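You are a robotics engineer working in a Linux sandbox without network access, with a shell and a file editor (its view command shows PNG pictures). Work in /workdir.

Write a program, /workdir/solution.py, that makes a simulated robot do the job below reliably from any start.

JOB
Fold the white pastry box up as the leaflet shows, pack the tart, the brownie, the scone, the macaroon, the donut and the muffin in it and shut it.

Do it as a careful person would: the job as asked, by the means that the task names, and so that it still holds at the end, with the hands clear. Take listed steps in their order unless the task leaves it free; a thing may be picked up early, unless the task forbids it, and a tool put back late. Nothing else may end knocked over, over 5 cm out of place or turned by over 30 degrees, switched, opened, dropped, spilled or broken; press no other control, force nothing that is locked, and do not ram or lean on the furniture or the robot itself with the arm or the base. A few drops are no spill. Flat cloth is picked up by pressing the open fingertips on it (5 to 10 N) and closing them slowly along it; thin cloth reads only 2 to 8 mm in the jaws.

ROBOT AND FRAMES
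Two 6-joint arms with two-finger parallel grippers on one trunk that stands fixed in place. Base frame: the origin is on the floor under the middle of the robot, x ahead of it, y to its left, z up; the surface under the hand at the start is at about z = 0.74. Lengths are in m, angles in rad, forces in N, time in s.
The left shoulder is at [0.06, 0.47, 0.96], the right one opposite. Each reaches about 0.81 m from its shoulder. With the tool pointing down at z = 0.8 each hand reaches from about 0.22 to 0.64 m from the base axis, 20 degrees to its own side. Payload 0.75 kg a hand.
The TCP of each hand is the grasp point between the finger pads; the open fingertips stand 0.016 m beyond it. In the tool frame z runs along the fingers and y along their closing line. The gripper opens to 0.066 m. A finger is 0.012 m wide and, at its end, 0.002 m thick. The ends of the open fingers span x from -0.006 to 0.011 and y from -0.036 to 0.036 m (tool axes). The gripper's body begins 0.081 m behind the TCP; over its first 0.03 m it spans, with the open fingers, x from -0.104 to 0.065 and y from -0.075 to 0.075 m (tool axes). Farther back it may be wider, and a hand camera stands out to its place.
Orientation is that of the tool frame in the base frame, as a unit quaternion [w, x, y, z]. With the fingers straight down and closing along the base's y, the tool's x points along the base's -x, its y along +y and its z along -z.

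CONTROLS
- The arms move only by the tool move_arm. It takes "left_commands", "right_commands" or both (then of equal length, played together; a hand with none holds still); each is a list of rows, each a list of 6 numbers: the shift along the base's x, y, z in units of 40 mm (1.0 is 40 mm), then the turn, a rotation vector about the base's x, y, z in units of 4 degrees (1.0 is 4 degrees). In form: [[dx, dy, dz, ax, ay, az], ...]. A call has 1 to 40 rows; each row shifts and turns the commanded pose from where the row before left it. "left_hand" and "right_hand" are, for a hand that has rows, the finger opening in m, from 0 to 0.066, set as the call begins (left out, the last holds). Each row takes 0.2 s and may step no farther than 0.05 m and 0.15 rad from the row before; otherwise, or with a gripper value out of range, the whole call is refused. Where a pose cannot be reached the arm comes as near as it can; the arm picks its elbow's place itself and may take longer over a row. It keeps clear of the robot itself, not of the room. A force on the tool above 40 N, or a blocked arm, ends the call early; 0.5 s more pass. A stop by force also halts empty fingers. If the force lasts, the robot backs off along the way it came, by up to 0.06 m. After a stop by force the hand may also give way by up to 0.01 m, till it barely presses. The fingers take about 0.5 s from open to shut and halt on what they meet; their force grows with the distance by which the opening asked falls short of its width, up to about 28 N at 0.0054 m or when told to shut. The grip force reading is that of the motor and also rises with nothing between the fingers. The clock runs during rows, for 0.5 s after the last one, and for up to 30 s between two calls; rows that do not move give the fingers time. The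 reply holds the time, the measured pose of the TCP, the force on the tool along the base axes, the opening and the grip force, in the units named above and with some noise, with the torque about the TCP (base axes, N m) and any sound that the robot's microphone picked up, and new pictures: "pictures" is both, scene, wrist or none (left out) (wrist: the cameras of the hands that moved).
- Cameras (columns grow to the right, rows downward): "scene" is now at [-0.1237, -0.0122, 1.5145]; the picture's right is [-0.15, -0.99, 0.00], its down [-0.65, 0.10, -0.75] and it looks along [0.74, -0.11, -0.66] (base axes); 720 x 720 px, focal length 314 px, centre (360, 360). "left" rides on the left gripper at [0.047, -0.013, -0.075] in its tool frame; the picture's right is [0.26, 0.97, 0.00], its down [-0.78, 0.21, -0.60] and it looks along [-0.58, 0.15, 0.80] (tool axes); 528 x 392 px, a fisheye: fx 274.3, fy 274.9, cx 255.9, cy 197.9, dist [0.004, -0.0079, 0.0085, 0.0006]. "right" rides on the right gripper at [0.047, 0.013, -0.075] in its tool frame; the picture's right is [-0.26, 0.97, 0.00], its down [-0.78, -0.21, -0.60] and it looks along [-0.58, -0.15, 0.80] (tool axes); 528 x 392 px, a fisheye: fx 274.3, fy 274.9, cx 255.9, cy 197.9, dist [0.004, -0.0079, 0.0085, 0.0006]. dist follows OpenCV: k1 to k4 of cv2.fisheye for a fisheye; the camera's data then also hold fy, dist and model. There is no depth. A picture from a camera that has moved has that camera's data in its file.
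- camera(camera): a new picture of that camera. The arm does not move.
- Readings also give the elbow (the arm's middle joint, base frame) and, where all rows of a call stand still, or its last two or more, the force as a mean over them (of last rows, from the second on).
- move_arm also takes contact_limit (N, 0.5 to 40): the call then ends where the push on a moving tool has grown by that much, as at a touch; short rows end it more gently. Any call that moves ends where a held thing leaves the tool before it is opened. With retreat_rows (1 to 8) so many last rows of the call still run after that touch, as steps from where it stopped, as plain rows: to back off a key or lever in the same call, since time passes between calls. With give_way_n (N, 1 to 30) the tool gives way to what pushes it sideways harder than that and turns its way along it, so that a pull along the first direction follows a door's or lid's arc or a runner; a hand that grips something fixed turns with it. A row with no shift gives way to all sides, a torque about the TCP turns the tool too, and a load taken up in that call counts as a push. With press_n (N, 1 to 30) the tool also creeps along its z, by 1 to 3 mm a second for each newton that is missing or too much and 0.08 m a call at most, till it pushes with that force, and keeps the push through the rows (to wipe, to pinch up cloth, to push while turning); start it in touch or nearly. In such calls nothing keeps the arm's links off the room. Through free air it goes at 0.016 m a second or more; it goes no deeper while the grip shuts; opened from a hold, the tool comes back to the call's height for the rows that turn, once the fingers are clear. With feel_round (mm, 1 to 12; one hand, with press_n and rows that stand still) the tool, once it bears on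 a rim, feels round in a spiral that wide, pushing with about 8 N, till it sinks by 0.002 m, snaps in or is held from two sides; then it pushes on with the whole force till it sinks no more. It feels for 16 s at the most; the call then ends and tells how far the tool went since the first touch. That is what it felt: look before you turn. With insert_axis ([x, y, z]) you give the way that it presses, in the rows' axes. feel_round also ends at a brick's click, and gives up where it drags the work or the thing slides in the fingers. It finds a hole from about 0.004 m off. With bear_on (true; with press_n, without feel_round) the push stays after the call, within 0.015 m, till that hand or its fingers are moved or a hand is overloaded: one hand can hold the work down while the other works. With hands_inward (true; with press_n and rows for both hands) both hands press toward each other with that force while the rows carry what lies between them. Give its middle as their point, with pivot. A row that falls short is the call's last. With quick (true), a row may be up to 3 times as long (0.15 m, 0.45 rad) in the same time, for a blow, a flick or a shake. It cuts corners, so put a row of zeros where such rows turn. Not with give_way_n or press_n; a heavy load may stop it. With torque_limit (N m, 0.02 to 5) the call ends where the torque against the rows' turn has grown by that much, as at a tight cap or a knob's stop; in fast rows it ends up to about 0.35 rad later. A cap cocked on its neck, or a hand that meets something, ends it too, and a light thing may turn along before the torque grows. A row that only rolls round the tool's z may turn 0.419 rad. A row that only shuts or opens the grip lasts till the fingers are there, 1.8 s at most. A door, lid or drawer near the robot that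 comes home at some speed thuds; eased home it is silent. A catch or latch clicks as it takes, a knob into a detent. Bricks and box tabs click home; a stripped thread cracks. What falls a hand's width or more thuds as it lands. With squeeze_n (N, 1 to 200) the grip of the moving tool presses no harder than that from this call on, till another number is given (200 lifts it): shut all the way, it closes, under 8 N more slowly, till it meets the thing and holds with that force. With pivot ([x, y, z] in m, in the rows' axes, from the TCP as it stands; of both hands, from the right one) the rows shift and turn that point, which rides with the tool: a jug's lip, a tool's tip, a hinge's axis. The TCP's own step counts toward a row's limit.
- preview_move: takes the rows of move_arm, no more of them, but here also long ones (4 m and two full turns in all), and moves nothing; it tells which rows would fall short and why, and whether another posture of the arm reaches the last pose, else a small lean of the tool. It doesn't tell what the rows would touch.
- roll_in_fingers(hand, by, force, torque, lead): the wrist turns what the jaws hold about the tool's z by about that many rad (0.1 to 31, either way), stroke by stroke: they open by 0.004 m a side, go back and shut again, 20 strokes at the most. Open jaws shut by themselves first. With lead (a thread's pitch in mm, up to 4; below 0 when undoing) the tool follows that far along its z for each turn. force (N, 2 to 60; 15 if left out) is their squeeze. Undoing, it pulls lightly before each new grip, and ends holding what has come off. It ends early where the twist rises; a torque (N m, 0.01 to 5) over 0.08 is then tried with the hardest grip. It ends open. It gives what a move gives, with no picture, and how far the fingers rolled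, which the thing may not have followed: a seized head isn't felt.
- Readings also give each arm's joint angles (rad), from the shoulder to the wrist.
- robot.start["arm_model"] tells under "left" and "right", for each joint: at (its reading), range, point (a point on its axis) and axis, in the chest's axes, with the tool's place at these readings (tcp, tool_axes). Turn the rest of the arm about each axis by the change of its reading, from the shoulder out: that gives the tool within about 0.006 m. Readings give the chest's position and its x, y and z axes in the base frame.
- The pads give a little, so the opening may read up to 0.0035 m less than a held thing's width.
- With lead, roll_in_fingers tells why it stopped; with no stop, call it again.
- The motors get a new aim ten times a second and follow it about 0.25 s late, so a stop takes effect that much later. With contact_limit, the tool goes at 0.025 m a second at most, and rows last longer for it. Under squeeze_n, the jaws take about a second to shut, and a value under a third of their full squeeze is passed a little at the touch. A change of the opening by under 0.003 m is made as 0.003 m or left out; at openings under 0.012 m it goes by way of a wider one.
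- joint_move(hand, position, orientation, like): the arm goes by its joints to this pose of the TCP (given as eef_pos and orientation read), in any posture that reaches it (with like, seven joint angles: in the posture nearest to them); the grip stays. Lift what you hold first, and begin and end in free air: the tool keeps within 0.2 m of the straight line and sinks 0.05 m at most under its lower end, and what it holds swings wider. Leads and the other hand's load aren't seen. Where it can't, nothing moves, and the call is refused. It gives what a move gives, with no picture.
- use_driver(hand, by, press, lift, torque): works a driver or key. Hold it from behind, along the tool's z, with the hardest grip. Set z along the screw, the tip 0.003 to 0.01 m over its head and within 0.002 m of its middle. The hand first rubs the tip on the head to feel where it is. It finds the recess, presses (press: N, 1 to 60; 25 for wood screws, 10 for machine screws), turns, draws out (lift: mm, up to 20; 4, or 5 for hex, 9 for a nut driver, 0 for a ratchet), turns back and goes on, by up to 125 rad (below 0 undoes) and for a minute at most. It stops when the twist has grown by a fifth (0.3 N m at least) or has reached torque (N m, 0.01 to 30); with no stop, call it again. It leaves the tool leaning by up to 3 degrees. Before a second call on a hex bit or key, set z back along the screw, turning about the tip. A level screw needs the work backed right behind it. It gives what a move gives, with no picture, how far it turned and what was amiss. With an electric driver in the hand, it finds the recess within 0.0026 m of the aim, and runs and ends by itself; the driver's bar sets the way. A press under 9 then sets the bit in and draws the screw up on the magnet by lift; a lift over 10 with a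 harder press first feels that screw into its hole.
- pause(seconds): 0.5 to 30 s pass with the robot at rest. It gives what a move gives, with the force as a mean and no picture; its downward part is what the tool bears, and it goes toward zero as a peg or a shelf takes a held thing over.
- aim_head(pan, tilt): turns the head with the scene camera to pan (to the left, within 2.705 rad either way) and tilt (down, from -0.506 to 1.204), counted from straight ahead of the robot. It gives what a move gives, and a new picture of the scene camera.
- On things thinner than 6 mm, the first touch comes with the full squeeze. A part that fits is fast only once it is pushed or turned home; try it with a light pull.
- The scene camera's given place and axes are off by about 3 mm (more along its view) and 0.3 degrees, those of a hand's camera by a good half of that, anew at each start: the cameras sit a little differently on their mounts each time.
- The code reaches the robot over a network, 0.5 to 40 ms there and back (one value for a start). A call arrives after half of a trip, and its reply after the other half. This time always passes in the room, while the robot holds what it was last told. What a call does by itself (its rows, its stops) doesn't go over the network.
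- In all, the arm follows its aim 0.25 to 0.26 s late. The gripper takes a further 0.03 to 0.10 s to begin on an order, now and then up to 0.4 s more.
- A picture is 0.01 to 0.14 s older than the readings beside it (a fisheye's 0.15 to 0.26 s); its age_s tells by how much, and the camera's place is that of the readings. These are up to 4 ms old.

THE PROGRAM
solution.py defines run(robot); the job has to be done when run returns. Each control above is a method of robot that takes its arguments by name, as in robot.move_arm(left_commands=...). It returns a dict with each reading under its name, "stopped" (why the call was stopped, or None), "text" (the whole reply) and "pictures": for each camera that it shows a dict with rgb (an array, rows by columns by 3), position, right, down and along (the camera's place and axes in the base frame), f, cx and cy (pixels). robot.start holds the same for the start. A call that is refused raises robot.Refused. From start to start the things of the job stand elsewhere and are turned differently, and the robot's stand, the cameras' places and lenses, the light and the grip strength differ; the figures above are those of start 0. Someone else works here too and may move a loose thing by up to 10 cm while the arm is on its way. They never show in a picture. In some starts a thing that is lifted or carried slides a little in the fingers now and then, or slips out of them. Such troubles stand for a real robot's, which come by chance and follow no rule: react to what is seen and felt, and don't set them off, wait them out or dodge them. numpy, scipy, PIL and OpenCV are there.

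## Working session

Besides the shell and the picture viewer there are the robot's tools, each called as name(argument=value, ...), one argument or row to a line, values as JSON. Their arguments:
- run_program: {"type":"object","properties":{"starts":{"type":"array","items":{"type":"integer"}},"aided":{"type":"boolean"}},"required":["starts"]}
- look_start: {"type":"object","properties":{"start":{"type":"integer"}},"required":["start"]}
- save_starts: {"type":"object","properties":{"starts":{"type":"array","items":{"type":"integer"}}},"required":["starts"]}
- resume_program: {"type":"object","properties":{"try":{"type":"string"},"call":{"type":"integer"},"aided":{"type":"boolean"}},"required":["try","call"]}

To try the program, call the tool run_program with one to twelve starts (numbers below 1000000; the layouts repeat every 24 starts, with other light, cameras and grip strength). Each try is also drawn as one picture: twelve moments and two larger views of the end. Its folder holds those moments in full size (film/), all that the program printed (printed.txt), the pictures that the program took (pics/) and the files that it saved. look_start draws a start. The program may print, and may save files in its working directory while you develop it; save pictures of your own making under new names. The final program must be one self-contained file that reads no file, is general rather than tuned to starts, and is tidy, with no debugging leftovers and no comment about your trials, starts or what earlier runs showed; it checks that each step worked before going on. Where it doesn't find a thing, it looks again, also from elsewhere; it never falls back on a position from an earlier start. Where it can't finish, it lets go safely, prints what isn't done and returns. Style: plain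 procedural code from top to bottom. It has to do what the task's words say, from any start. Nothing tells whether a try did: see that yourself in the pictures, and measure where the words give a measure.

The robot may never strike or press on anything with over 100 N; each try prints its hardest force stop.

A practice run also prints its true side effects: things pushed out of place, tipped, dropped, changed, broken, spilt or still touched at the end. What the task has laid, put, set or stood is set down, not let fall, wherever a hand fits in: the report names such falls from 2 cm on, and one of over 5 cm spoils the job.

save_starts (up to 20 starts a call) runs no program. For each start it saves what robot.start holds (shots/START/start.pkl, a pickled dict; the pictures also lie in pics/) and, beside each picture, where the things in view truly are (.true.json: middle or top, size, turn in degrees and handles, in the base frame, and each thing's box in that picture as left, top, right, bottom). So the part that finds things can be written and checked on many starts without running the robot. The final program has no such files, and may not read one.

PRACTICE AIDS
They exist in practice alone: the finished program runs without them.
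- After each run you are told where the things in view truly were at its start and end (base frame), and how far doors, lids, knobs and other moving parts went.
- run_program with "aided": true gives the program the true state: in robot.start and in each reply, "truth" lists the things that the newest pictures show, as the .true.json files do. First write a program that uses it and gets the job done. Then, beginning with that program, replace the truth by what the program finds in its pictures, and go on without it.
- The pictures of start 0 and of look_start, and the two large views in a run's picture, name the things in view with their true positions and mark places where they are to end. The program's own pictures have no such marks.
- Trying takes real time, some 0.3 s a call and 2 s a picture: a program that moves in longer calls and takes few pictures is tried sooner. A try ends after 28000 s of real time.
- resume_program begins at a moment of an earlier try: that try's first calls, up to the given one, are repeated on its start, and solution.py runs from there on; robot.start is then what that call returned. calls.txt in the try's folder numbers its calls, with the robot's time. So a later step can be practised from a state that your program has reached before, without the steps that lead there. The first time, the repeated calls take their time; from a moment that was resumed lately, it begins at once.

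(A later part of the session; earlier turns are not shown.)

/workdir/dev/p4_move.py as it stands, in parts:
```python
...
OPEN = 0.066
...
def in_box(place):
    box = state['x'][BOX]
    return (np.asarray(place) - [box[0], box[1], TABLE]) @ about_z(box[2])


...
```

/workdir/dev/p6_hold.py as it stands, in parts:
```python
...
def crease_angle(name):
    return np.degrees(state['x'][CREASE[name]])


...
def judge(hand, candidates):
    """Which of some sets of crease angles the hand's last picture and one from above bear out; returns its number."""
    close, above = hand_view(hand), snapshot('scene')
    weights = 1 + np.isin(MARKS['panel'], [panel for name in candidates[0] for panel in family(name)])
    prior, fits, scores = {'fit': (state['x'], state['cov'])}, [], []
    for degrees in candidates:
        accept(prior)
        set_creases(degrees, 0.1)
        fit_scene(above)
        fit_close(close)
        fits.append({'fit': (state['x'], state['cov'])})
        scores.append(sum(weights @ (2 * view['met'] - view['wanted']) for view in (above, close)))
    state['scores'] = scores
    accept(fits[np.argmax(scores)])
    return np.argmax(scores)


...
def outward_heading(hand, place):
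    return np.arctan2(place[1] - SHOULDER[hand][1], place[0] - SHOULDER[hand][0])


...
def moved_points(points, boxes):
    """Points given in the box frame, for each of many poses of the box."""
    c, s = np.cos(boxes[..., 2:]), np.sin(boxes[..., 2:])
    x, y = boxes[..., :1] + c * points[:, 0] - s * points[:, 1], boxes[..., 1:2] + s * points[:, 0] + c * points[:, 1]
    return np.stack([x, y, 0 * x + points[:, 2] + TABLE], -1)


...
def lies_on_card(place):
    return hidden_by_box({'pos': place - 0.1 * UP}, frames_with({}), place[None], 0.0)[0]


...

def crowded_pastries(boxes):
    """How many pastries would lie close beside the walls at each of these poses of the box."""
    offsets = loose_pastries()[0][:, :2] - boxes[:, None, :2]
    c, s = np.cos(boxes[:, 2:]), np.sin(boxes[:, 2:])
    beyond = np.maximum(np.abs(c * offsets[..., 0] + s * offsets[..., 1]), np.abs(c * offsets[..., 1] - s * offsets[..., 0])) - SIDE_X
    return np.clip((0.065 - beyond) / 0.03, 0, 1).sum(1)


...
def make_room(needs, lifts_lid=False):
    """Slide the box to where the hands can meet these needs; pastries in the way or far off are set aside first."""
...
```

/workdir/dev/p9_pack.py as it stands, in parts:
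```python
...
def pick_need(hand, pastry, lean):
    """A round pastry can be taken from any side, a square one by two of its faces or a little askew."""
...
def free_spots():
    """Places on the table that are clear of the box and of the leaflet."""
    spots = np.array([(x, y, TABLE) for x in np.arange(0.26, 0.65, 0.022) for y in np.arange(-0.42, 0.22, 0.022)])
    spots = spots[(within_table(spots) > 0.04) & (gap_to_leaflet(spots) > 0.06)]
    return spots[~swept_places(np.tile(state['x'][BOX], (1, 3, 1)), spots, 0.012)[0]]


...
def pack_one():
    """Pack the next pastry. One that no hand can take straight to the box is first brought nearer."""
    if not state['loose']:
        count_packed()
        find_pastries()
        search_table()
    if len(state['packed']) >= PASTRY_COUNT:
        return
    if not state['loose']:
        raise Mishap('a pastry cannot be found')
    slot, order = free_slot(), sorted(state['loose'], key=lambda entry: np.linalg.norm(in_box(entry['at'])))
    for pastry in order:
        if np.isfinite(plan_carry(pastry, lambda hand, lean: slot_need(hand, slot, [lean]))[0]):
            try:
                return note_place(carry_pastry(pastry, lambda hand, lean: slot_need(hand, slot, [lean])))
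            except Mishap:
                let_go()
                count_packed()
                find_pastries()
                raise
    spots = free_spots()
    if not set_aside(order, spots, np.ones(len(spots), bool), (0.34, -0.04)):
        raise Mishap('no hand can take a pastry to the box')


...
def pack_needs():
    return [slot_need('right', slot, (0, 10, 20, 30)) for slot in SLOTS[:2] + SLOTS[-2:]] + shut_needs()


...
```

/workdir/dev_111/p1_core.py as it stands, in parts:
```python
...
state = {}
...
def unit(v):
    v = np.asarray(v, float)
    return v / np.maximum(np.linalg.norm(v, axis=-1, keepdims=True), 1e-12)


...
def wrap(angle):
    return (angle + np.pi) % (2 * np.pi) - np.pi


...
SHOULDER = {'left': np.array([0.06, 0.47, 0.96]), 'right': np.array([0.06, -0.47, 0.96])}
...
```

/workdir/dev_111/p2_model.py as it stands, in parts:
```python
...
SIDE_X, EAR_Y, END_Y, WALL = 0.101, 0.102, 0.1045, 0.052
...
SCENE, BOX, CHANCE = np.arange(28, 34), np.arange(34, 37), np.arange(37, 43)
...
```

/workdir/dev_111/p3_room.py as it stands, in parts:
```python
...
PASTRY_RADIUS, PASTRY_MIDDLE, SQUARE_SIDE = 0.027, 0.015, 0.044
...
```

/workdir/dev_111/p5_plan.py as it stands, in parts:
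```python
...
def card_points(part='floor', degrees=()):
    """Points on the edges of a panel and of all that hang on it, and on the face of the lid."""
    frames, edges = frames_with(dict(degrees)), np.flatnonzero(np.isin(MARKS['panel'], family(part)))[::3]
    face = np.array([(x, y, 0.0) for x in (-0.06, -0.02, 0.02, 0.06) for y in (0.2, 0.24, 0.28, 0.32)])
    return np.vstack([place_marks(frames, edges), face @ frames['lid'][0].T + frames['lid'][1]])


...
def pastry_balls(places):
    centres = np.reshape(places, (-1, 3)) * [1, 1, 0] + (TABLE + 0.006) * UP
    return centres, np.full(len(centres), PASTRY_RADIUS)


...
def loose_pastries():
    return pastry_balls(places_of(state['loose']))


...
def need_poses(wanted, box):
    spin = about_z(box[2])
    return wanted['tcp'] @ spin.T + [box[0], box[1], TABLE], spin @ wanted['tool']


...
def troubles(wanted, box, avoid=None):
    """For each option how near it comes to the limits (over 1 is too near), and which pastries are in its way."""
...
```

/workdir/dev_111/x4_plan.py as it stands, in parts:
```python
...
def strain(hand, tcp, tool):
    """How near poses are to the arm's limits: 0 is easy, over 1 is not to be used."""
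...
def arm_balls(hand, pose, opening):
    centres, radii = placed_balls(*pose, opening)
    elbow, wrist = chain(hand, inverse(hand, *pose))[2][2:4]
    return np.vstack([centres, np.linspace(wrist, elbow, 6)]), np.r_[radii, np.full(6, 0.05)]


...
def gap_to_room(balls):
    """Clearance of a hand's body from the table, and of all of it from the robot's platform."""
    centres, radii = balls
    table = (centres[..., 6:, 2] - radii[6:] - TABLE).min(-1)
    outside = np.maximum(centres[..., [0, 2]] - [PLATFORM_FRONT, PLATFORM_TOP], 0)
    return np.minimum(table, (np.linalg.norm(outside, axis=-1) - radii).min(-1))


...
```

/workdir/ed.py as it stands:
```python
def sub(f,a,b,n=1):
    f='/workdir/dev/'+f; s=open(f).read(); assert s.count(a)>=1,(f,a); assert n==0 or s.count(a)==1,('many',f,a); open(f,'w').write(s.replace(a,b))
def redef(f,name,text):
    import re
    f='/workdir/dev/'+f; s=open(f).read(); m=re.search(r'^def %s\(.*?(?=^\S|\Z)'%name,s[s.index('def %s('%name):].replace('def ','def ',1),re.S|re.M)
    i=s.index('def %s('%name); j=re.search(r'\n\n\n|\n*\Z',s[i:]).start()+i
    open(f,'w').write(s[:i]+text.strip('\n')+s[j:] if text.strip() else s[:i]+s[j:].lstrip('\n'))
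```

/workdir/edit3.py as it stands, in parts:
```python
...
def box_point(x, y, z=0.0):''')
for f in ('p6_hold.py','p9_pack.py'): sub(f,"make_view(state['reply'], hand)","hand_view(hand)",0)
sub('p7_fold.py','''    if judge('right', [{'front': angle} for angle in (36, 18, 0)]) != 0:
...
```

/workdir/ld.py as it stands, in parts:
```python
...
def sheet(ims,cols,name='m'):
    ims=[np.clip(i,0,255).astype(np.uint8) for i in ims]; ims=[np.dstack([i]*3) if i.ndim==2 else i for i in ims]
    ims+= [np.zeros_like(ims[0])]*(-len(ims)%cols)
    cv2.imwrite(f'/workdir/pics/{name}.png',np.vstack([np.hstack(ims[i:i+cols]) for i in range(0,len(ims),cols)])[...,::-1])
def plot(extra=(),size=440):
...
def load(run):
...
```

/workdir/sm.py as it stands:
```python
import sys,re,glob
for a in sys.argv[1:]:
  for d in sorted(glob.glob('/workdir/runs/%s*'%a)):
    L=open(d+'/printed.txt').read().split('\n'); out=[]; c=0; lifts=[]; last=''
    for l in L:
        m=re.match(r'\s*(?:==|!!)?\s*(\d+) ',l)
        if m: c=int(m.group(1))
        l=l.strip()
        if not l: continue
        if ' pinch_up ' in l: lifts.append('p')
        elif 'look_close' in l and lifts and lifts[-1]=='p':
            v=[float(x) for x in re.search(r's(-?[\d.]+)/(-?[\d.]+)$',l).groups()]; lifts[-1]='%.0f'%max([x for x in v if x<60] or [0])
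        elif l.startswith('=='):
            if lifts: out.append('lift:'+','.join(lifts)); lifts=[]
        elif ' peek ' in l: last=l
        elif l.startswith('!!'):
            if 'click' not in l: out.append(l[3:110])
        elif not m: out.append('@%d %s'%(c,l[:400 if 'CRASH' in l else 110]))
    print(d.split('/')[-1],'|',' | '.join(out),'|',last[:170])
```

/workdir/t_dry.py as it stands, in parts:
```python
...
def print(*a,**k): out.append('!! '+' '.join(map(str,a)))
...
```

```bash
cd /workdir; cat > t_pk2.py <<'E'
from ld import *
ims=[]
for n in ('2','8:1','15:1'):
    for step in ('lambdasidewall','lambdafrontwall','lambdathelid','pack_one'):
        state.update(pickle.load(open(f'/tmp/dry_{n}_{step}.pkl','rb'))); ims.append(plot(size=300))
    p=state['loose'][0]
    for l in (20,30,40,50):
        w=pick_need('right',p,l); tcp,tool=need_poses(w,state['x'][BOX]); t=troubles(w,state['x'][BOX])[0]; k=t.argmin()
        print(n,l,'head %.0f'%np.degrees(wrap(w['options'][k][1])),'out %.0f'%np.degrees(outward_heading('right',p['at'])),'t%.2f'%t[k],'strain',strain('right',tcp,tool)[k]*10,'crowd %.2f'%w['crowding'][k],'room %.3f'%gap_to_room(arm_balls('right',tcp,tool,OPEN))[k].min())
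sheet(ims,4)
E
python t_pk2.py
```

```text
2 20 head -36 out 37 t2.30 strain [23. 23.] crowd 0.12 room 0.050
2 30 head 38 out 37 t1.92 strain [19.2 14.4] crowd 0.52 room 0.046
2 40 head 54 out 37 t1.18 strain [11.8  8.2] crowd 0.99 room 0.041
2 50 head 22 out 37 t1.51 strain [8.7 5.5] crowd 1.51 room 0.028
8:1 20 head 117 out 42 t2.30 strain [23.  22.3] crowd 0.92 room 0.050
8:1 30 head 43 out 42 t1.59 strain [15.9 10.8] crowd 1.28 room 0.046
8:1 40 head 27 out 42 t1.47 strain [10.2  7.4] crowd 1.47 room 0.041
8:1 50 head 27 out 42 t1.87 strain [7.8 5.8] crowd 1.87 room 0.028
15:1 20 head -38 out 38 t2.30 strain [23.  19.4] crowd 0.74 room 0.050
15:1 30 head 52 out 38 t1.23 strain [8.8 7.9] crowd 1.23 room 0.046
15:1 40 head -6 out 38 t1.39 strain [13.9  9.2] crowd 0.96 room 0.041
15:1 50 head -6 out 38 t1.58 strain [12.4  7.1] crowd 1.58 room 0.028
```

View /workdir/pics/m.png

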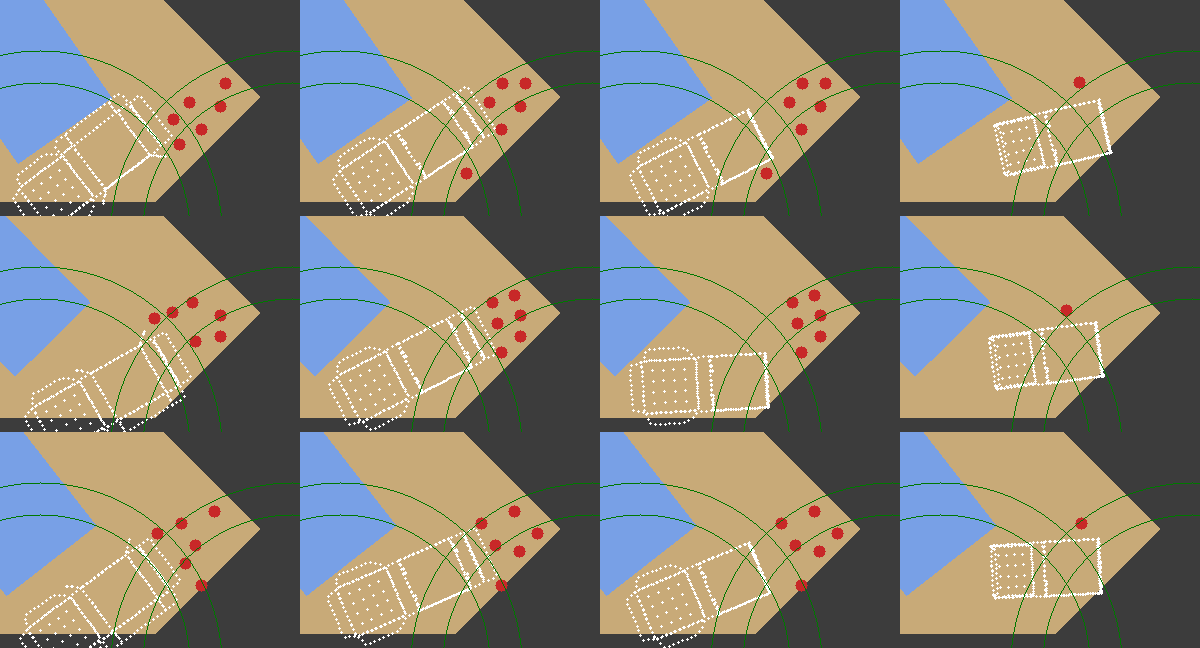

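```bash
cd /workdir; python - <<'E'
from ed import *
redef('p6_hold.py','swept_places','''def beyond_walls(boxes, places):
    """How far outside the walls places would lie, at each of these poses of the box."""
    offsets = places[:, :2] - boxes[:, None, :2]
    c, s = np.cos(boxes[:, 2:]), np.sin(boxes[:, 2:])
    return np.maximum(np.abs(c * offsets[..., 0] + s * offsets[..., 1]), np.abs(c * offsets[..., 1] - s * offsets[..., 0])) - SIDE_X


def behind_box(boxes, places):
    """Which places the right hand would have to lean over the walls for, once the raised lid bars the left one."""
    toward = SHOULDER['right'][:2] - places[:, :2]
    far = (np.linalg.norm(toward, axis=1) > 0.63) & (crease_angle('back') > 20)
    return far & (beyond_walls(boxes, places[:, :2] + 0.1 * unit(toward)) < 0.025)


def swept_places(paths, places, margin=0.0):
    """At which of some places the card would push a pastry on each of these paths, bears it already or would cut it off."""
    card, centres = in_box(card_points()), pastry_balls(places)[0]
    card, gaps = card[card[:, 2] < 0.04][::2], np.zeros(paths.shape[:2] + (len(centres),))
    for k in range(paths.shape[1]):
        gaps[:, k] = np.linalg.norm(moved_points(card, paths[:, k])[:, :, None, :2] - centres[:, :2], axis=-1).min(1)
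    gaps -= PASTRY_RADIUS + margin
    pushed = (gaps[:, 1:-1].min(1) < np.minimum(0.002, gaps[:, 0] - 0.003)) | (gaps[:, -1] < 0.006)
    return pushed | behind_box(paths[:, -1], centres) | np.array([lies_on_card(centre) for centre in centres], bool)
''')
redef('p6_hold.py','crowded_pastries','''def crowded_pastries(boxes):
    """How many pastries would lie close beside the walls at each of these poses of the box."""
    return np.clip((0.065 - beyond_walls(boxes, loose_pastries()[0])) / 0.03, 0, 1).sum(1)
''')
sub('p9_pack.py','''(0.34, -0.04)):
        raise Mishap''','''(0.34, -0.04)):
        make_room(pack_needs(), True)
        raise Mishap''')
sub('p6_hold.py',"    state['scores'] = scores\n","    state['scores'] = scores\n")
E
sed -i "s/^def press_tabs_home(\*a).*/def press_tabs_home(*a): state['clicks']+=2/" t_dry.py
(OMP_NUM_THREADS=1 nohup python t_dry.py 2 8:1 15:1 23:1 15:2 2:3 8:3 > o1.txt 2>&1 &) ; (OMP_NUM_THREADS=1 nohup python t_dry.py 15 2:2 8:2 23 23:3 15:3 8 > o2.txt 2>&1 &); ./mke.sh e0.py
```

```text
(no output)
```

run_program(
  starts=[43,44,45,38,42,37],
  aided=false,
)

```text
start 43: the program ran to its end; ended at 1374 s after 677 calls; force stops 0; side effects: none; picture: runs/116_start43/film.png
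truly, at the start (base frame, m): white pastry box middle [0.378, 0.148, 0.741], turned 0.0 degrees; tart middle [0.468, -0.141, 0.751], turned 96.0 degrees; white pastry box inside top [0.378, 0.15, 0.742], turned 0.0 degrees; brownie middle [0.304, -0.187, 0.751], turned -49.0 degrees; scone middle [0.32, -0.27, 0.753], turned 45.0 degrees; macaroon middle [0.553, -0.273, 0.754], turned -136.0 degrees; donut middle [0.451, -0.225, 0.75], turned -19.0 degrees; muffin middle [0.389, -0.138, 0.755], turned 121.0 degrees; white pastry box left front ear middle [0.25, 0.018, 0.741], turned to -0.0 degrees (shut 90.0, open 0.0); white pastry box left side middle [0.251, 0.149, 0.741], turned to 0.0 degrees (shut 90.0, open 0.0); white pastry box front wall middle [0.377, 0.018, 0.741], turned to -0.0 degrees (shut 90.0, open 0.0); white pastry box wall top middle [0.377, -0.011, 0.741], turned to -0.0 degrees (shut 90.0, open 0.0); white pastry box inner wall middle [0.377, -0.039, 0.741], turned to -0.0 degrees (shut 90.0, open 0.0); white pastry box left back ear middle [0.252, 0.279, 0.741], turned to 0.0 degrees (shut 90.0, open 0.0); white pastry box back wall middle [0.379, 0.279, 0.741], turned to -0.0 degrees (shut 90.0, open 0.0); white pastry box right front ear middle [0.504, 0.016, 0.741], turned to -0.0 degrees (shut 90.0, open 0.0)
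truly, at the end (base frame, m): white pastry box middle [0.347, 0.034, 0.741], turned -2.0 degrees; tart middle [0.392, 0.107, 0.753], turned 81.0 degrees; white pastry box inside top [0.347, 0.035, 0.742], turned -2.0 degrees; brownie middle [0.303, 0.042, 0.753], turned 178.0 degrees; scone middle [0.302, -0.026, 0.755], turned -75.0 degrees; macaroon middle [0.384, -0.019, 0.756], turned -78.0 degrees; donut middle [0.387, 0.041, 0.752], turned 38.0 degrees; muffin middle [0.307, 0.106, 0.757], turned 124.0 degrees; white pastry box left back ear middle [0.277, 0.136, 0.767], turned to 96.2 degrees (shut 90.0, open 0.0); white pastry box back wall middle [0.351, 0.139, 0.767], turned to 89.7 degrees (shut 90.0, open 0.0); white pastry box right back ear middle [0.424, 0.133, 0.767], turned to 90.8 degrees (shut 90.0, open 0.0); white pastry box wall top middle [0.343, -0.068, 0.793], turned to 88.1 degrees (shut 90.0, open 0.0); white pastry box left front ear middle [0.271, -0.065, 0.767], turned to 89.6 degrees (shut 90.0, open 0.0)
truly, parts that move: white pastry box left front ear turns from 90 (shut) to 0 (open) degrees: -0 at the start, -81.4 to 152.8 on the way, 89.6 at the end; white pastry box left side turns from 90 (shut) to 0 (open) degrees: 0 at the start, 0 to 167.6 on the way, 89.5 at the end; white pastry box front wall turns from 90 (shut) to 0 (open) degrees: -0 at the start, -4.6 to 90.6 on the way, 89.5 at the end; white pastry box wall top turns from 90 (shut) to 0 (open) degrees: -0 at the start, -0.4 to 102.5 on the way, 88.1 at the end; white pastry box inner wall turns from 90 (shut) to 0 (open) degrees: -0 at the start, -0.2 to 105.6 on the way, 91.1 at the end; white pastry box left back ear turns from 90 (shut) to 0 (open) degrees: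 0 at the start, -81.9 to 172 on the way, 96.2 at the end; white pastry box back wall turns from 90 (shut) to 0 (open) degrees: -0 at the start, -1.3 to 90.5 on the way, 89.7 at the end; white pastry box right front ear turns from 90 (shut) to 0 (open) degrees: -0 at the start, -81.9 to 151.6 on the way, 89.6 at the end

start 44: the program ran to its end; ended at 1098 s after 550 calls; force stops 0; side effects: none; picture: runs/116_start44/film.png
truly, at the start (base frame, m): white pastry box middle [0.451, 0.16, 0.741], turned -18.0 degrees; tart middle [0.514, -0.302, 0.751], turned 35.0 degrees; white pastry box inside top [0.452, 0.161, 0.742], turned -18.0 degrees; brownie middle [0.345, -0.276, 0.751], turned -19.0 degrees; scone middle [0.316, -0.12, 0.753], turned 161.0 degrees; macaroon middle [0.317, -0.37, 0.754], turned -50.0 degrees; donut middle [0.469, -0.112, 0.75], turned 103.0 degrees; muffin middle [0.55, -0.178, 0.755], turned 90.0 degrees; white pastry box left front ear middle [0.291, 0.073, 0.741], turned to -0.0 degrees (shut 90.0, open 0.0); white pastry box front wall middle [0.412, 0.035, 0.741], turned to -0.0 degrees (shut 90.0, open 0.0); white pastry box wall top middle [0.403, 0.008, 0.741], turned to -0.0 degrees (shut 90.0, open 0.0); white pastry box inner wall middle [0.395, -0.019, 0.741], turned to -0.0 degrees (shut 90.0, open 0.0); white pastry box left side middle [0.33, 0.198, 0.741], turned to 0.0 degrees (shut 90.0, open 0.0); white pastry box right front ear middle [0.532, -0.004, 0.741], turned to -0.0 degrees (shut 90.0, open 0.0); white pastry box right side middle [0.572, 0.121, 0.741], turned to 0.0 degrees (shut 90.0, open 0.0); white pastry box left back ear middle [0.37, 0.322, 0.741], turned to 0.0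 degrees (shut 90.0, open 0.0)
truly, at the end (base frame, m): white pastry box inside top [0.345, 0.051, 0.742], turned -6.0 degrees; white pastry box back wall middle [0.356, 0.154, 0.767], turned to 89.6 degrees (shut 90.0, open 0.0); white pastry box wall top middle [0.333, -0.052, 0.793], turned to 87.6 degrees (shut 90.0, open 0.0)
truly, parts that move: white pastry box left front ear turns from 90 (shut) to 0 (open) degrees: -0 at the start, -81.1 to 152.5 on the way, 89.6 at the end; white pastry box front wall turns from 90 (shut) to 0 (open) degrees: -0 at the start, -3.7 to 90.6 on the way, 89.5 at the end; white pastry box wall top turns from 90 (shut) to 0 (open) degrees: -0 at the start, -0.4 to 102.6 on the way, 87.6 at the end; white pastry box inner wall turns from 90 (shut) to 0 (open) degrees: -0 at the start, -0.1 to 105.5 on the way, 91.6 at the end; white pastry box left side turns from 90 (shut) to 0 (open) degrees: 0 at the start, 0 to 167.4 on the way, 90.4 at the end; white pastry box right front ear turns from 90 (shut) to 0 (open) degrees: -0 at the start, -81.7 to 150.6 on the way, 89.6 at the end; white pastry box right side turns from 90 (shut) to 0 (open) degrees: 0 at the start, 0 to 167.7 on the way, 89.4 at the end; white pastry box left back ear turns from 90 (shut) to 0 (open) degrees: 0 at the start, -81.9 to 172 on the way, 94.7 at the end

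start 45: the program ran to its end; ended at 1614 s after 916 calls; force stops 0; side effects: none; picture: runs/116_start45/film.png
truly, at the start (base frame, m): white pastry box middle [0.404, 0.092, 0.741], turned 13.0 degrees; tart middle [0.465, -0.299, 0.751], turned 163.0 degrees; white pastry box inside top [0.404, 0.093, 0.742], turned 13.0 degrees; brownie middle [0.458, -0.187, 0.751], turned 57.0 degrees; scone middle [0.662, -0.278, 0.753], turned 57.0 degrees; macaroon middle [0.308, -0.159, 0.754], turned 31.0 degrees; donut middle [0.548, -0.248, 0.75], turned 172.0 degrees; muffin middle [0.337, -0.235, 0.755], turned -160.0 degrees; white pastry box left side middle [0.28, 0.063, 0.741], turned to 0.0 degrees (shut 90.0, open 0.0); white pastry box left front ear middle [0.31, -0.065, 0.741], turned to -0.0 degrees (shut 90.0, open 0.0); white pastry box front wall middle [0.434, -0.036, 0.741], turned to -0.0 degrees (shut 90.0, open 0.0); white pastry box wall top middle [0.44, -0.063, 0.741], turned to -0.0 degrees (shut 90.0, open 0.0); white pastry box inner wall middle [0.447, -0.09, 0.741], turned to -0.0 degrees (shut 90.0, open 0.0); white pastry box left back ear middle [0.251, 0.189, 0.741], turned to 0.0 degrees (shut 90.0, open 0.0); white pastry box back wall middle [0.374, 0.219, 0.741], turned to -0.0 degrees (shut 90.0, open 0.0); white pastry box right side middle [0.528, 0.121, 0.741], turned to 0.0 degrees (shut 90.0, open 0.0)
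truly, at the end (base frame, m): white pastry box middle [0.409, -0.004, 0.741], turned -12.0 degrees; white pastry box inside top [0.409, -0.003, 0.742], turned -12.0 degrees; scone middle [0.437, -0.066, 0.755], turned 104.0 degrees; white pastry box wall top middle [0.387, -0.104, 0.793], turned to 89.4 degrees (shut 90.0, open 0.0); white pastry box left back ear middle [0.358, 0.108, 0.767], turned to 97.3 degrees (shut 90.0, open 0.0); white pastry box front wall middle [0.386, -0.107, 0.767], turned to 89.5 degrees (shut 90.0, open 0.0); white pastry box inner wall middle [0.388, -0.102, 0.767], turned to 89.8 degrees (shut 90.0, open 0.0); white pastry box lid flap middle [0.388, -0.099, 0.765], turned to 87.0 degrees (shut 90.0, open 0.0)
truly, parts that move: white pastry box left side turns from 90 (shut) to 0 (open) degrees: 0 at the start, 0 to 166.7 on the way, 89.6 at the end; white pastry box left front ear turns from 90 (shut) to 0 (open) degrees: -0 at the start, -78.8 to 152.4 on the way, 89.6 at the end; white pastry box front wall turns from 90 (shut) to 0 (open) degrees: -0 at the start, -4.6 to 90.6 on the way, 89.5 at the end; white pastry box wall top turns from 90 (shut) to 0 (open) degrees: -0 at the start, -0.4 to 99.7 on the way, 89.4 at the end; white pastry box inner wall turns from 90 (shut) to 0 (open) degrees: -0 at the start, -0 to 96.6 on the way, 89.8 at the end; white pastry box left back ear turns from 90 (shut) to 0 (open) degrees: 0 at the start, -80.6 to 172 on the way, 97.3 at the end; white pastry box back wall turns from 90 (shut) to 0 (open) degrees: -0 at the start, -4.7 to 90.6 on the way, 88.7 at the end; white pastry box right side turns from 90 (shut) to 0 (open) degrees: 0 at the start, 0 to 167.5 on the way, 89.6 at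 the end

start 38: the program ran to its end; ended at 1213 s after 594 calls; force stops 1, the hardest at 40 N; side effects: none; picture: runs/116_start38/film.png
truly, at the start (base frame, m): white pastry box middle [0.391, 0.208, 0.741], turned 13.0 degrees; tart middle [0.326, -0.099, 0.751], turned -112.0 degrees; white pastry box inside top [0.391, 0.21, 0.742], turned 13.0 degrees; brownie middle [0.357, -0.256, 0.751], turned -177.0 degrees; scone middle [0.413, -0.181, 0.753], turned -18.0 degrees; macaroon middle [0.241, -0.154, 0.754], turned 62.0 degrees; donut middle [0.552, -0.085, 0.75], turned -39.0 degrees; muffin middle [0.487, -0.334, 0.755], turned -99.0 degrees; white pastry box front wall middle [0.421, 0.081, 0.741], turned to -0.0 degrees (shut 90.0, open 0.0); white pastry box wall top middle [0.428, 0.054, 0.741], turned to -0.0 degrees (shut 90.0, open 0.0); white pastry box inner wall middle [0.434, 0.026, 0.741], turned to -0.0 degrees (shut 90.0, open 0.0); white pastry box left front ear middle [0.298, 0.051, 0.741], turned to -0.0 degrees (shut 90.0, open 0.0); white pastry box left side middle [0.268, 0.179, 0.741], turned to 0.0 degrees (shut 90.0, open 0.0); white pastry box right front ear middle [0.545, 0.11, 0.741], turned to -0.0 degrees (shut 90.0, open 0.0); white pastry box right side middle [0.515, 0.238, 0.741], turned to 0.0 degrees (shut 90.0, open 0.0); white pastry box back wall middle [0.361, 0.336, 0.741], turned to -0.0 degrees (shut 90.0, open 0.0)
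truly, at the end (base frame, m): white pastry box middle [0.367, 0.007, 0.741], turned -6.0 degrees; tart middle [0.32, -0.043, 0.753], turned 109.0 degrees; white pastry box inside top [0.368, 0.008, 0.742], turned -6.0 degrees; brownie middle [0.408, 0.004, 0.753], turned 84.0 degrees; scone middle [0.332, 0.078, 0.755], turned 27.0 degrees; macaroon middle [0.418, 0.075, 0.756], turned -23.0 degrees; white pastry box wall top middle [0.356, -0.095, 0.793], turned to 88.8 degrees (shut 90.0, open 0.0); white pastry box left back ear middle [0.305, 0.112, 0.767], turned to 99.5 degrees (shut 90.0, open 0.0); white pastry box front wall middle [0.356, -0.097, 0.767], turned to 89.5 degrees (shut 90.0, open 0.0); white pastry box back wall middle [0.379, 0.111, 0.767], turned to 89.5 degrees (shut 90.0, open 0.0); white pastry box inner wall middle [0.357, -0.092, 0.768], turned to 90.4 degrees (shut 90.0, open 0.0)
truly, parts that move: white pastry box front wall turns from 90 (shut) to 0 (open) degrees: -0 at the start, -9.8 to 90.6 on the way, 89.5 at the end; white pastry box wall top turns from 90 (shut) to 0 (open) degrees: -0 at the start, -0.5 to 102.6 on the way, 88.8 at the end; white pastry box inner wall turns from 90 (shut) to 0 (open) degrees: -0 at the start, -0 to 102.2 on the way, 90.4 at the end; white pastry box left front ear turns from 90 (shut) to 0 (open) degrees: -0 at the start, -81.9 to 152.9 on the way, 89.6 at the end; white pastry box left side turns from 90 (shut) to 0 (open) degrees: 0 at the start, 0 to 168.3 on the way, 89.8 at the end; white pastry box right front ear turns from 90 (shut) to 0 (open) degrees: -0 at the start, -81.6 to 151.7 on the way, 89.6 at the end; white pastry box right side turns from 90 (shut) to 0 (open) degrees: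 0 at the start, 0 to 167.6 on the way, 89.5 at the end; white pastry box back wall turns from 90 (shut) to 0 (open) degrees: -0 at the start, -2.3 to 90.7 on the way, 89.5 at the end

start 42: the program ran to its end; ended at 1409 s after 685 calls; force stops 0; side effects: none; picture: runs/116_start42/film.png
truly, at the start (base frame, m): white pastry box middle [0.45, 0.154, 0.741], turned -1.0 degrees; tart middle [0.446, -0.146, 0.751], turned -113.0 degrees; white pastry box inside top [0.45, 0.156, 0.742], turned -1.0 degrees; brownie middle [0.551, -0.205, 0.751], turned -156.0 degrees; scone middle [0.406, -0.273, 0.753], turned -18.0 degrees; macaroon middle [0.35, -0.109, 0.754], turned 70.0 degrees; donut middle [0.545, -0.098, 0.75], turned -6.0 degrees; muffin middle [0.433, -0.065, 0.756], turned -13.0 degrees; white pastry box inner wall middle [0.447, -0.033, 0.741], turned to -0.0 degrees (shut 90.0, open 0.0); white pastry box left front ear middle [0.321, 0.024, 0.741], turned to -0.0 degrees (shut 90.0, open 0.0); white pastry box left side middle [0.322, 0.156, 0.741], turned to 0.0 degrees (shut 90.0, open 0.0); white pastry box wall top middle [0.448, -0.005, 0.741], turned to -0.0 degrees (shut 90.0, open 0.0); white pastry box front wall middle [0.448, 0.024, 0.741], turned to -0.0 degrees (shut 90.0, open 0.0); white pastry box left back ear middle [0.324, 0.286, 0.741], turned to 0.0 degrees (shut 90.0, open 0.0); white pastry box right front ear middle [0.575, 0.022, 0.741], turned to -0.0 degrees (shut 90.0, open 0.0); white pastry box back wall middle [0.451, 0.285, 0.741], turned to 0.0 degrees (shut 90.0, open 0.0)
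truly, at the end (base frame, m): white pastry box middle [0.383, 0.019, 0.741], turned -1.0 degrees; tart middle [0.34, 0.088, 0.753], turned -95.0 degrees; white pastry box inside top [0.383, 0.02, 0.742], turned -1.0 degrees; brownie middle [0.424, 0.027, 0.753], turned -103.0 degrees; scone middle [0.337, -0.034, 0.755], turned -127.0 degrees; macaroon middle [0.339, 0.02, 0.756], turned -72.0 degrees; donut middle [0.427, 0.094, 0.752], turned 69.0 degrees; muffin middle [0.422, -0.036, 0.757], turned 24.0 degrees; white pastry box left back ear middle [0.312, 0.12, 0.767], turned to 97.2 degrees (shut 90.0, open 0.0); white pastry box back wall middle [0.385, 0.124, 0.767], turned to 90.1 degrees (shut 90.0, open 0.0); white pastry box wall top middle [0.38, -0.083, 0.793], turned to 88.1 degrees (shut 90.0, open 0.0); white pastry box left front ear middle [0.309, -0.082, 0.767], turned to 89.6 degrees (shut 90.0, open 0.0); white pastry box front wall middle [0.38, -0.086, 0.767], turned to 89.5 degrees (shut 90.0, open 0.0); white pastry box inner wall middle [0.381, -0.08, 0.768], turned to 91.1 degrees (shut 90.0, open 0.0)
truly, parts that move: white pastry box inner wall turns from 90 (shut) to 0 (open) degrees: -0 at the start, -0.1 to 107 on the way, 91.1 at the end; white pastry box left front ear turns from 90 (shut) to 0 (open) degrees: -0 at the start, -81.9 to 153.2 on the way, 89.6 at the end; white pastry box left side turns from 90 (shut) to 0 (open) degrees: 0 at the start, 0 to 167.6 on the way, 90.1 at the end; white pastry box wall top turns from 90 (shut) to 0 (open) degrees: -0 at the start, -0.5 to 101.8 on the way, 88.1 at the end; white pastry box front wall turns from 90 (shut) to 0 (open) degrees: -0 at the start, -5.4 to 90.6 on the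 way, 89.5 at the end; white pastry box left back ear turns from 90 (shut) to 0 (open) degrees: 0 at the start, -81.9 to 172 on the way, 97.2 at the end; white pastry box right front ear turns from 90 (shut) to 0 (open) degrees: -0 at the start, -81.9 to 149.2 on the way, 89.6 at the end; white pastry box back wall turns from 90 (shut) to 0 (open) degrees: 0 at the start, -1.1 to 90.5 on the way, 90.1 at the end

start 37: the program ran to its end; ended at 1180 s after 593 calls; force stops 0; side effects: none; picture: runs/116_start37/film.png
truly, at the start (base frame, m): white pastry box middle [0.409, 0.182, 0.741], turned -9.0 degrees; tart middle [0.361, -0.079, 0.751], turned -108.0 degrees; white pastry box inside top [0.409, 0.183, 0.742], turned -9.0 degrees; brownie middle [0.377, -0.167, 0.751], turned 113.0 degrees; scone middle [0.374, -0.247, 0.753], turned -73.0 degrees; macaroon middle [0.478, -0.13, 0.754], turned -173.0 degrees; donut middle [0.528, -0.052, 0.75], turned 122.0 degrees; muffin middle [0.551, -0.244, 0.755], turned -102.0 degrees; white pastry box left front ear middle [0.264, 0.071, 0.741], turned to -0.0 degrees (shut 90.0, open 0.0); white pastry box front wall middle [0.389, 0.053, 0.741], turned to -0.0 degrees (shut 90.0, open 0.0); white pastry box wall top middle [0.385, 0.025, 0.741], turned to -0.0 degrees (shut 90.0, open 0.0); white pastry box inner wall middle [0.38, -0.003, 0.741], turned to -0.0 degrees (shut 90.0, open 0.0); white pastry box left side middle [0.283, 0.201, 0.741], turned to 0.0 degrees (shut 90.0, open 0.0); white pastry box right front ear middle [0.514, 0.032, 0.741], turned to -0.0 degrees (shut 90.0, open 0.0); white pastry box right side middle [0.535, 0.162, 0.741], turned to 0.0 degrees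 (shut 90.0, open 0.0); white pastry box left back ear middle [0.304, 0.33, 0.741], turned to 0.0 degrees (shut 90.0, open 0.0)
truly, at the end (base frame, m): white pastry box middle [0.351, 0.04, 0.741], turned -2.0 degrees; white pastry box inside top [0.351, 0.041, 0.742], turned -2.0 degrees; white pastry box back wall middle [0.355, 0.144, 0.767], turned to 89.5 degrees (shut 90.0, open 0.0); white pastry box wall top middle [0.346, -0.063, 0.793], turned to 90.9 degrees (shut 90.0, open 0.0)
truly, parts that move: white pastry box left front ear turns from 90 (shut) to 0 (open) degrees: -0 at the start, -81.8 to 152.4 on the way, 89.6 at the end; white pastry box front wall turns from 90 (shut) to 0 (open) degrees: -0 at the start, -6 to 90.6 on the way, 89.5 at the end; white pastry box wall top turns from 90 (shut) to 0 (open) degrees: -0 at the start, -0.4 to 101.9 on the way, 90.9 at the end; white pastry box inner wall turns from 90 (shut) to 0 (open) degrees: -0 at the start, -0.2 to 103.6 on the way, 88.3 at the end; white pastry box left side turns from 90 (shut) to 0 (open) degrees: 0 at the start, 0 to 167.7 on the way, 90.3 at the end; white pastry box right front ear turns from 90 (shut) to 0 (open) degrees: -0 at the start, -81.9 to 152 on the way, 89.6 at the end; white pastry box right side turns from 90 (shut) to 0 (open) degrees: 0 at the start, 0 to 167.9 on the way, 89.5 at the end; white pastry box left back ear turns from 90 (shut) to 0 (open) degrees: 0 at the start, -81.9 to 172 on the way, 97.6 at the end
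```

```bash
cd /workdir; python sm.py 116 | cut -c1-260; cat o1.txt o2.txt | cut -c1-420; cat > ends.py <<'E'
import sys,glob,cv2,numpy as np
ims=[]
for d in sorted(glob.glob(f'runs/{sys.argv[1]}_start*')):
    fs=sorted(glob.glob(d+'/pics/*_scene.png'),key=lambda f:int(f.split('/')[-1].split('_')[0]))
    im=cv2.imread(fs[-1])[380:660,190:540].copy(); cv2.putText(im,d.split('start')[-1],(5,20),0,0.7,(0,0,255),2); ims.append(im)
ims+=[0*ims[0]]*(-len(ims)%3)
cv2.imwrite('pics/m.png',np.vstack([np.hstack(ims[i:i+3]) for i in range(0,len(ims),3)]))
E
python ends.py 116
```

```text
116_start37 | lift:2,13 | lift:4,14 | 315 ['stopped in row 2 (right hand): the held thing left the tool; the commanded pose is now the measured o | 321 ['stopped in row 4 (right hand): the held thing left the tool; the commanded pose is now the measured o | @4
116_start38 | lift:1,11 | 134 ['stopped in row 2 (left hand): the force on the tool passed its limit at 40 N (the readings are from a | @134 folding up the other side wall: stopped in row 2 (left hand): the force on the tool passed its limit at 40 N ( | lift:2
116_start42 | lift:2,12 | lift:-0,-0,-0,3,12 | 425 ['stopped in row 4 (right hand): the held thing left the tool; the commanded pose is now the measured o | @643 packing the pastries: the pastry is not where it was | @683 The box is folded, packed and shut. | 
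116_start43 | lift:0,2,12 | lift:-0,-1,-0,-0,-0,1,12 | 414 ['stopped in row 4 (right hand): the held thing left the tool; the commanded pose is now the measured o | 418 ['stopped in row 6 (right hand): the held thing left the tool; the commanded pose is now th
116_start44 | lift:2,13 | lift:-0,3,13 | 318 ['stopped in row 3 (right hand): the held thing left the tool; the commanded pose is now the measured o | 322 ['stopped in row 4 (right hand): the held thing left the tool; the commanded pose is now the measured o |
116_start45 | @198 folding up a side wall: the side wall stays on the table | lift:0,0,0,0,0,0,0,0,1,12 | lift:0,0,0,-0,-0,0,12 | 681 ['stopped in row 2 (right hand): the held thing left the tool; the commanded pose is now the measured o | 687 ['stopped in row
2 (47s) <a side: doR(61,-22) muL(48,-3) [356,200,37] <other side: scR(28,0) muR(61,-14) [382,122,28] <fold_side side+: [391,123,48] [395,116,33] <fold_ear back ear-: [420,140,43] <fold_ear front ear-: [385,141,33] <fold_ear front ear+: [366,122,48] <squeeze_ear back ear-: [405,120,33] <front: [378,115,27] <lid: brR(37,-9) [517,16,38] <raise_back : [459,81,28] <packing: taR(54,-27) brR(27,11) [430,-43,13] scR maR muR 
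   STRAIN fold_rim 117; STRAIN raise_back/travel 115; STRAIN raise_back 115
8:1 (153s) <a side: scR(47,-20) muL(54,5) [310,145,31] <other side: taR(41,-13) brR(50,-11) muR(63,-18) [402,144,28] 97s <fold_ear front ear+: [329,118,49] <squeeze_ear back ear-: [404,118,27] <front: [306,101,3] <lid: taR(57,-27) brR(57,-0) [414,-20,7] <packing: [378,21,-7] brR scR maR doR muR taR DONE
   STRAIN carry_pastry/carry_pastry/travel 113; STRAIN carry_pastry/carry_pastry 126
15:1 (147s) <a side: maL(44,-7) [329,177,38] <other side: maR(48,-20) doR(55,-27) [405,137,28] 72s <fold_ear front ear+: [331,99,49] <squeeze_ear back ear-: [393,119,23] <front: [354,140,23] <lid: taR(54,-18) scR(63,-11) [418,-22,8] <packing: [394,-2,8] maR taR muR scR brR doR DONE
   STRAIN carry_pastry/carry_pastry/travel 189; PAST hold/bear_down -1; STRAIN carry_pastry/carry_pastry 160; STRAIN find_pastries/rest/travel 166; STRAIN carry_pastry/set_down 189
23:1 (208s) <a side: scL(37,-7) doL(29,-1) <other side: maR(46,-18) muR(53,-24) scR(55,-16) brR(60,-7) doR(59,-25) [403,116,28] 160s <fold_side side-: [420,121,33] [441,138,38] <fold_ear front ear-: [367,117,23] <fold_ear front ear+: [331,80,49] <squeeze_ear back ear-: [405,101,28] <lid: [433,-44,13] <packing: [428,-18,13] maR brR scR muR doR taR DONE
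   STRAIN carry_pastry/carry_pastry/travel 114; STRAIN carry_pastry/carry_pastry 112
15:2 (98s) <a side: maL(43,-7) [329,184,38] <other side: maR(48,-20) doR(55,-27) [406,142,29] 70s <fold_side side-: [404,138,28] !! folding in the ears: the other hand finds no place to hold the box !! folding in the ears: the other hand finds no place to hold the box !! folding in the ears: the other hand finds no place to hold the box !! folding in the ears: the other hand finds no place to hold the box GAVE UP
   STRAIN carry_pastry/carry_pastry/travel 114; STRAIN carry_pastry/carry_pastry 116
2:3 (95s) <a side: scR(62,-22) doR(61,-14) muL(54,0) [303,122,38] <fold_side side+: [305,97,38] <other side: muR(55,-27) [379,143,32] 52s <fold_side side-: [402,156,37] <fold_ear front ear-: [356,120,23] <fold_ear front ear+: [327,100,48] <squeeze_ear back ear-: [407,119,32] <front: [330,97,17] <lid: taR(57,-0) brR(61,-7) [420,-20,18] <raise_back : [392,3,13] <packing: taR(44,-16) taR brR maR doR muR scR <shut_lid : 
   
8:3 (137s) <a side: scR(48,-20) muL(54,4) [302,140,31] <fold_side side+: [292,122,31] [292,124,30] <other side: taR(41,-13) brR(50,-11) muR(63,-20) [402,141,28] 95s <fold_ear front ear+: [327,122,48] <squeeze_ear back ear-: [406,121,28] <front: [305,93,3] <lid: taR(57,-26) brR(57,-2) [416,-20,8] <packing: [382,15,-7] brR scR maR doR muR taR DONE
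   PAST hold/bear_down -3; PAST let_go/lift_off -1
15 (112s) <a side: maL(41,-4) [304,206,38] <fold_side side+: [302,195,40] <other side: maR(48,-20) doR(55,-26) [404,135,27] 62s <fold_side side-: [419,137,33] <fold_ear front ear-: [380,120,24] <fold_ear front ear+: [332,98,48] <squeeze_ear back ear-: [396,121,22] <front: [354,139,22] <lid: taR(55,-18) scR(63,-12) [419,-15,9] <packing: [394,6,8] brR maR taR scR muR doR DONE
   STRAIN carry_pastry/carry_pastry/travel 126; STRAIN carry_pastry/carry_pastry 161; STRAIN find_pastries/rest/travel 166; STRAIN carry_pastry/set_down 126
2:2 (45s) <a side: doR(61,-22) muL(48,-3) [356,204,37] <fold_side side-: [353,199,38] [357,198,37] <other side: scR(28,-1) muR(61,-13) [382,120,29] <fold_side side+: [382,117,33] <fold_ear back ear-: [419,140,43] <fold_ear front ear-: [378,140,34] <fold_ear front ear+: [367,117,49] <squeeze_ear back ear-: [402,125,33] <front: [381,121,28] <lid: taR(54,-27) brR(59,-5) [429,-16,18] <raise_back : [431,78,24] <packing: b
   
8:2 (188s) <a side: scR(48,-21) muL(55,5) [308,144,31] <fold_side side+: [305,118,35] !! folding up a side wall: the side wall stays on the table [303,94,34] [306,80,34] <other side: taR(50,-11) brR(63,-20) muR(44,-16) [406,120,28] 103s <fold_ear front ear+: [328,82,48] <squeeze_ear back ear-: [406,119,28] <front: [321,79,3] <lid: muR(57,-27) taR(57,-0) [433,-40,13] <packing: [353,36,4] taR scR maR doR brR muR <shut_
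   STRAIN carry_pastry/carry_pastry/travel 137; STRAIN carry_pastry/carry_pastry 128
23 (133s) <a side: scL(37,-7) doL(28,0) <other side: maR(45,-18) muR(53,-25) [404,174,38] 91s <fold_ear front ear-: [317,243,27] <fold_ear front ear+: [329,201,47] <squeeze_ear back ear-: [403,155,33] <front: [366,163,38] <lid: scR(57,-17) brR(58,-7) doR(26,2) [430,-39,12] <packing: brR(62,-11) [433,-22,8] maR doL scR brR muR taR DONE
   STRAIN carry_pastry/carry_pastry/travel 114; STRAIN carry_pastry/carry_pastry 112; STRAIN fold_ear 140; STRAIN fold_ear/approach/travel 140
23:3 (216s) <a side: scL(38,-7) doL(31,-2) <other side: maR(46,-18) muR(52,-25) scR(57,-18) brR(52,-11) doR(61,-11) [400,123,29] 160s <fold_side side-: [433,139,33] [402,118,28] <fold_ear front ear+: [330,83,48] <squeeze_ear back ear-: [390,97,22] <lid: brR(26,2) [431,-42,12] <packing: [429,-22,8] maR brL doR scR muR taR DONE
   STRAIN carry_pastry/carry_pastry/travel 114
15:3 (87s) <a side: maL(43,-8) [329,178,39] <other side: maR(48,-20) doR(54,-27) [406,135,28] 68s !! folding in the ears: the other hand finds no place to hold the box !! folding in the ears: the other hand finds no place to hold the box !! folding in the ears: the other hand finds no place to hold the box !! folding in the ears: the other hand finds no place to hold the box GAVE UP
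   STRAIN carry_pastry/carry_pastry/travel 114; STRAIN carry_pastry/carry_pastry 116
8 (134s) <a side: scR(47,-20) muL(55,5) [304,142,31] <fold_side side+: [292,121,30] <other side: taR(50,-11) brR(63,-20) muR(57,-26) [407,117,28] 94s <fold_ear front ear-: [370,99,19] <fold_ear front ear+: [329,79,48] <squeeze_ear back ear-: [394,101,24] <front: [379,101,24] <raise_front : [367,102,19] <lid: maR(59,-13) taR(63,-7) [464,-21,18] <packing: [415,-20,-2] scR maR taR doR brR muR DONE
   STRAIN carry_pastry/carry_pastry/travel 180; STRAIN carry_pastry/carry_pastry 128; STRAIN carry_pastry/set_down 180
```

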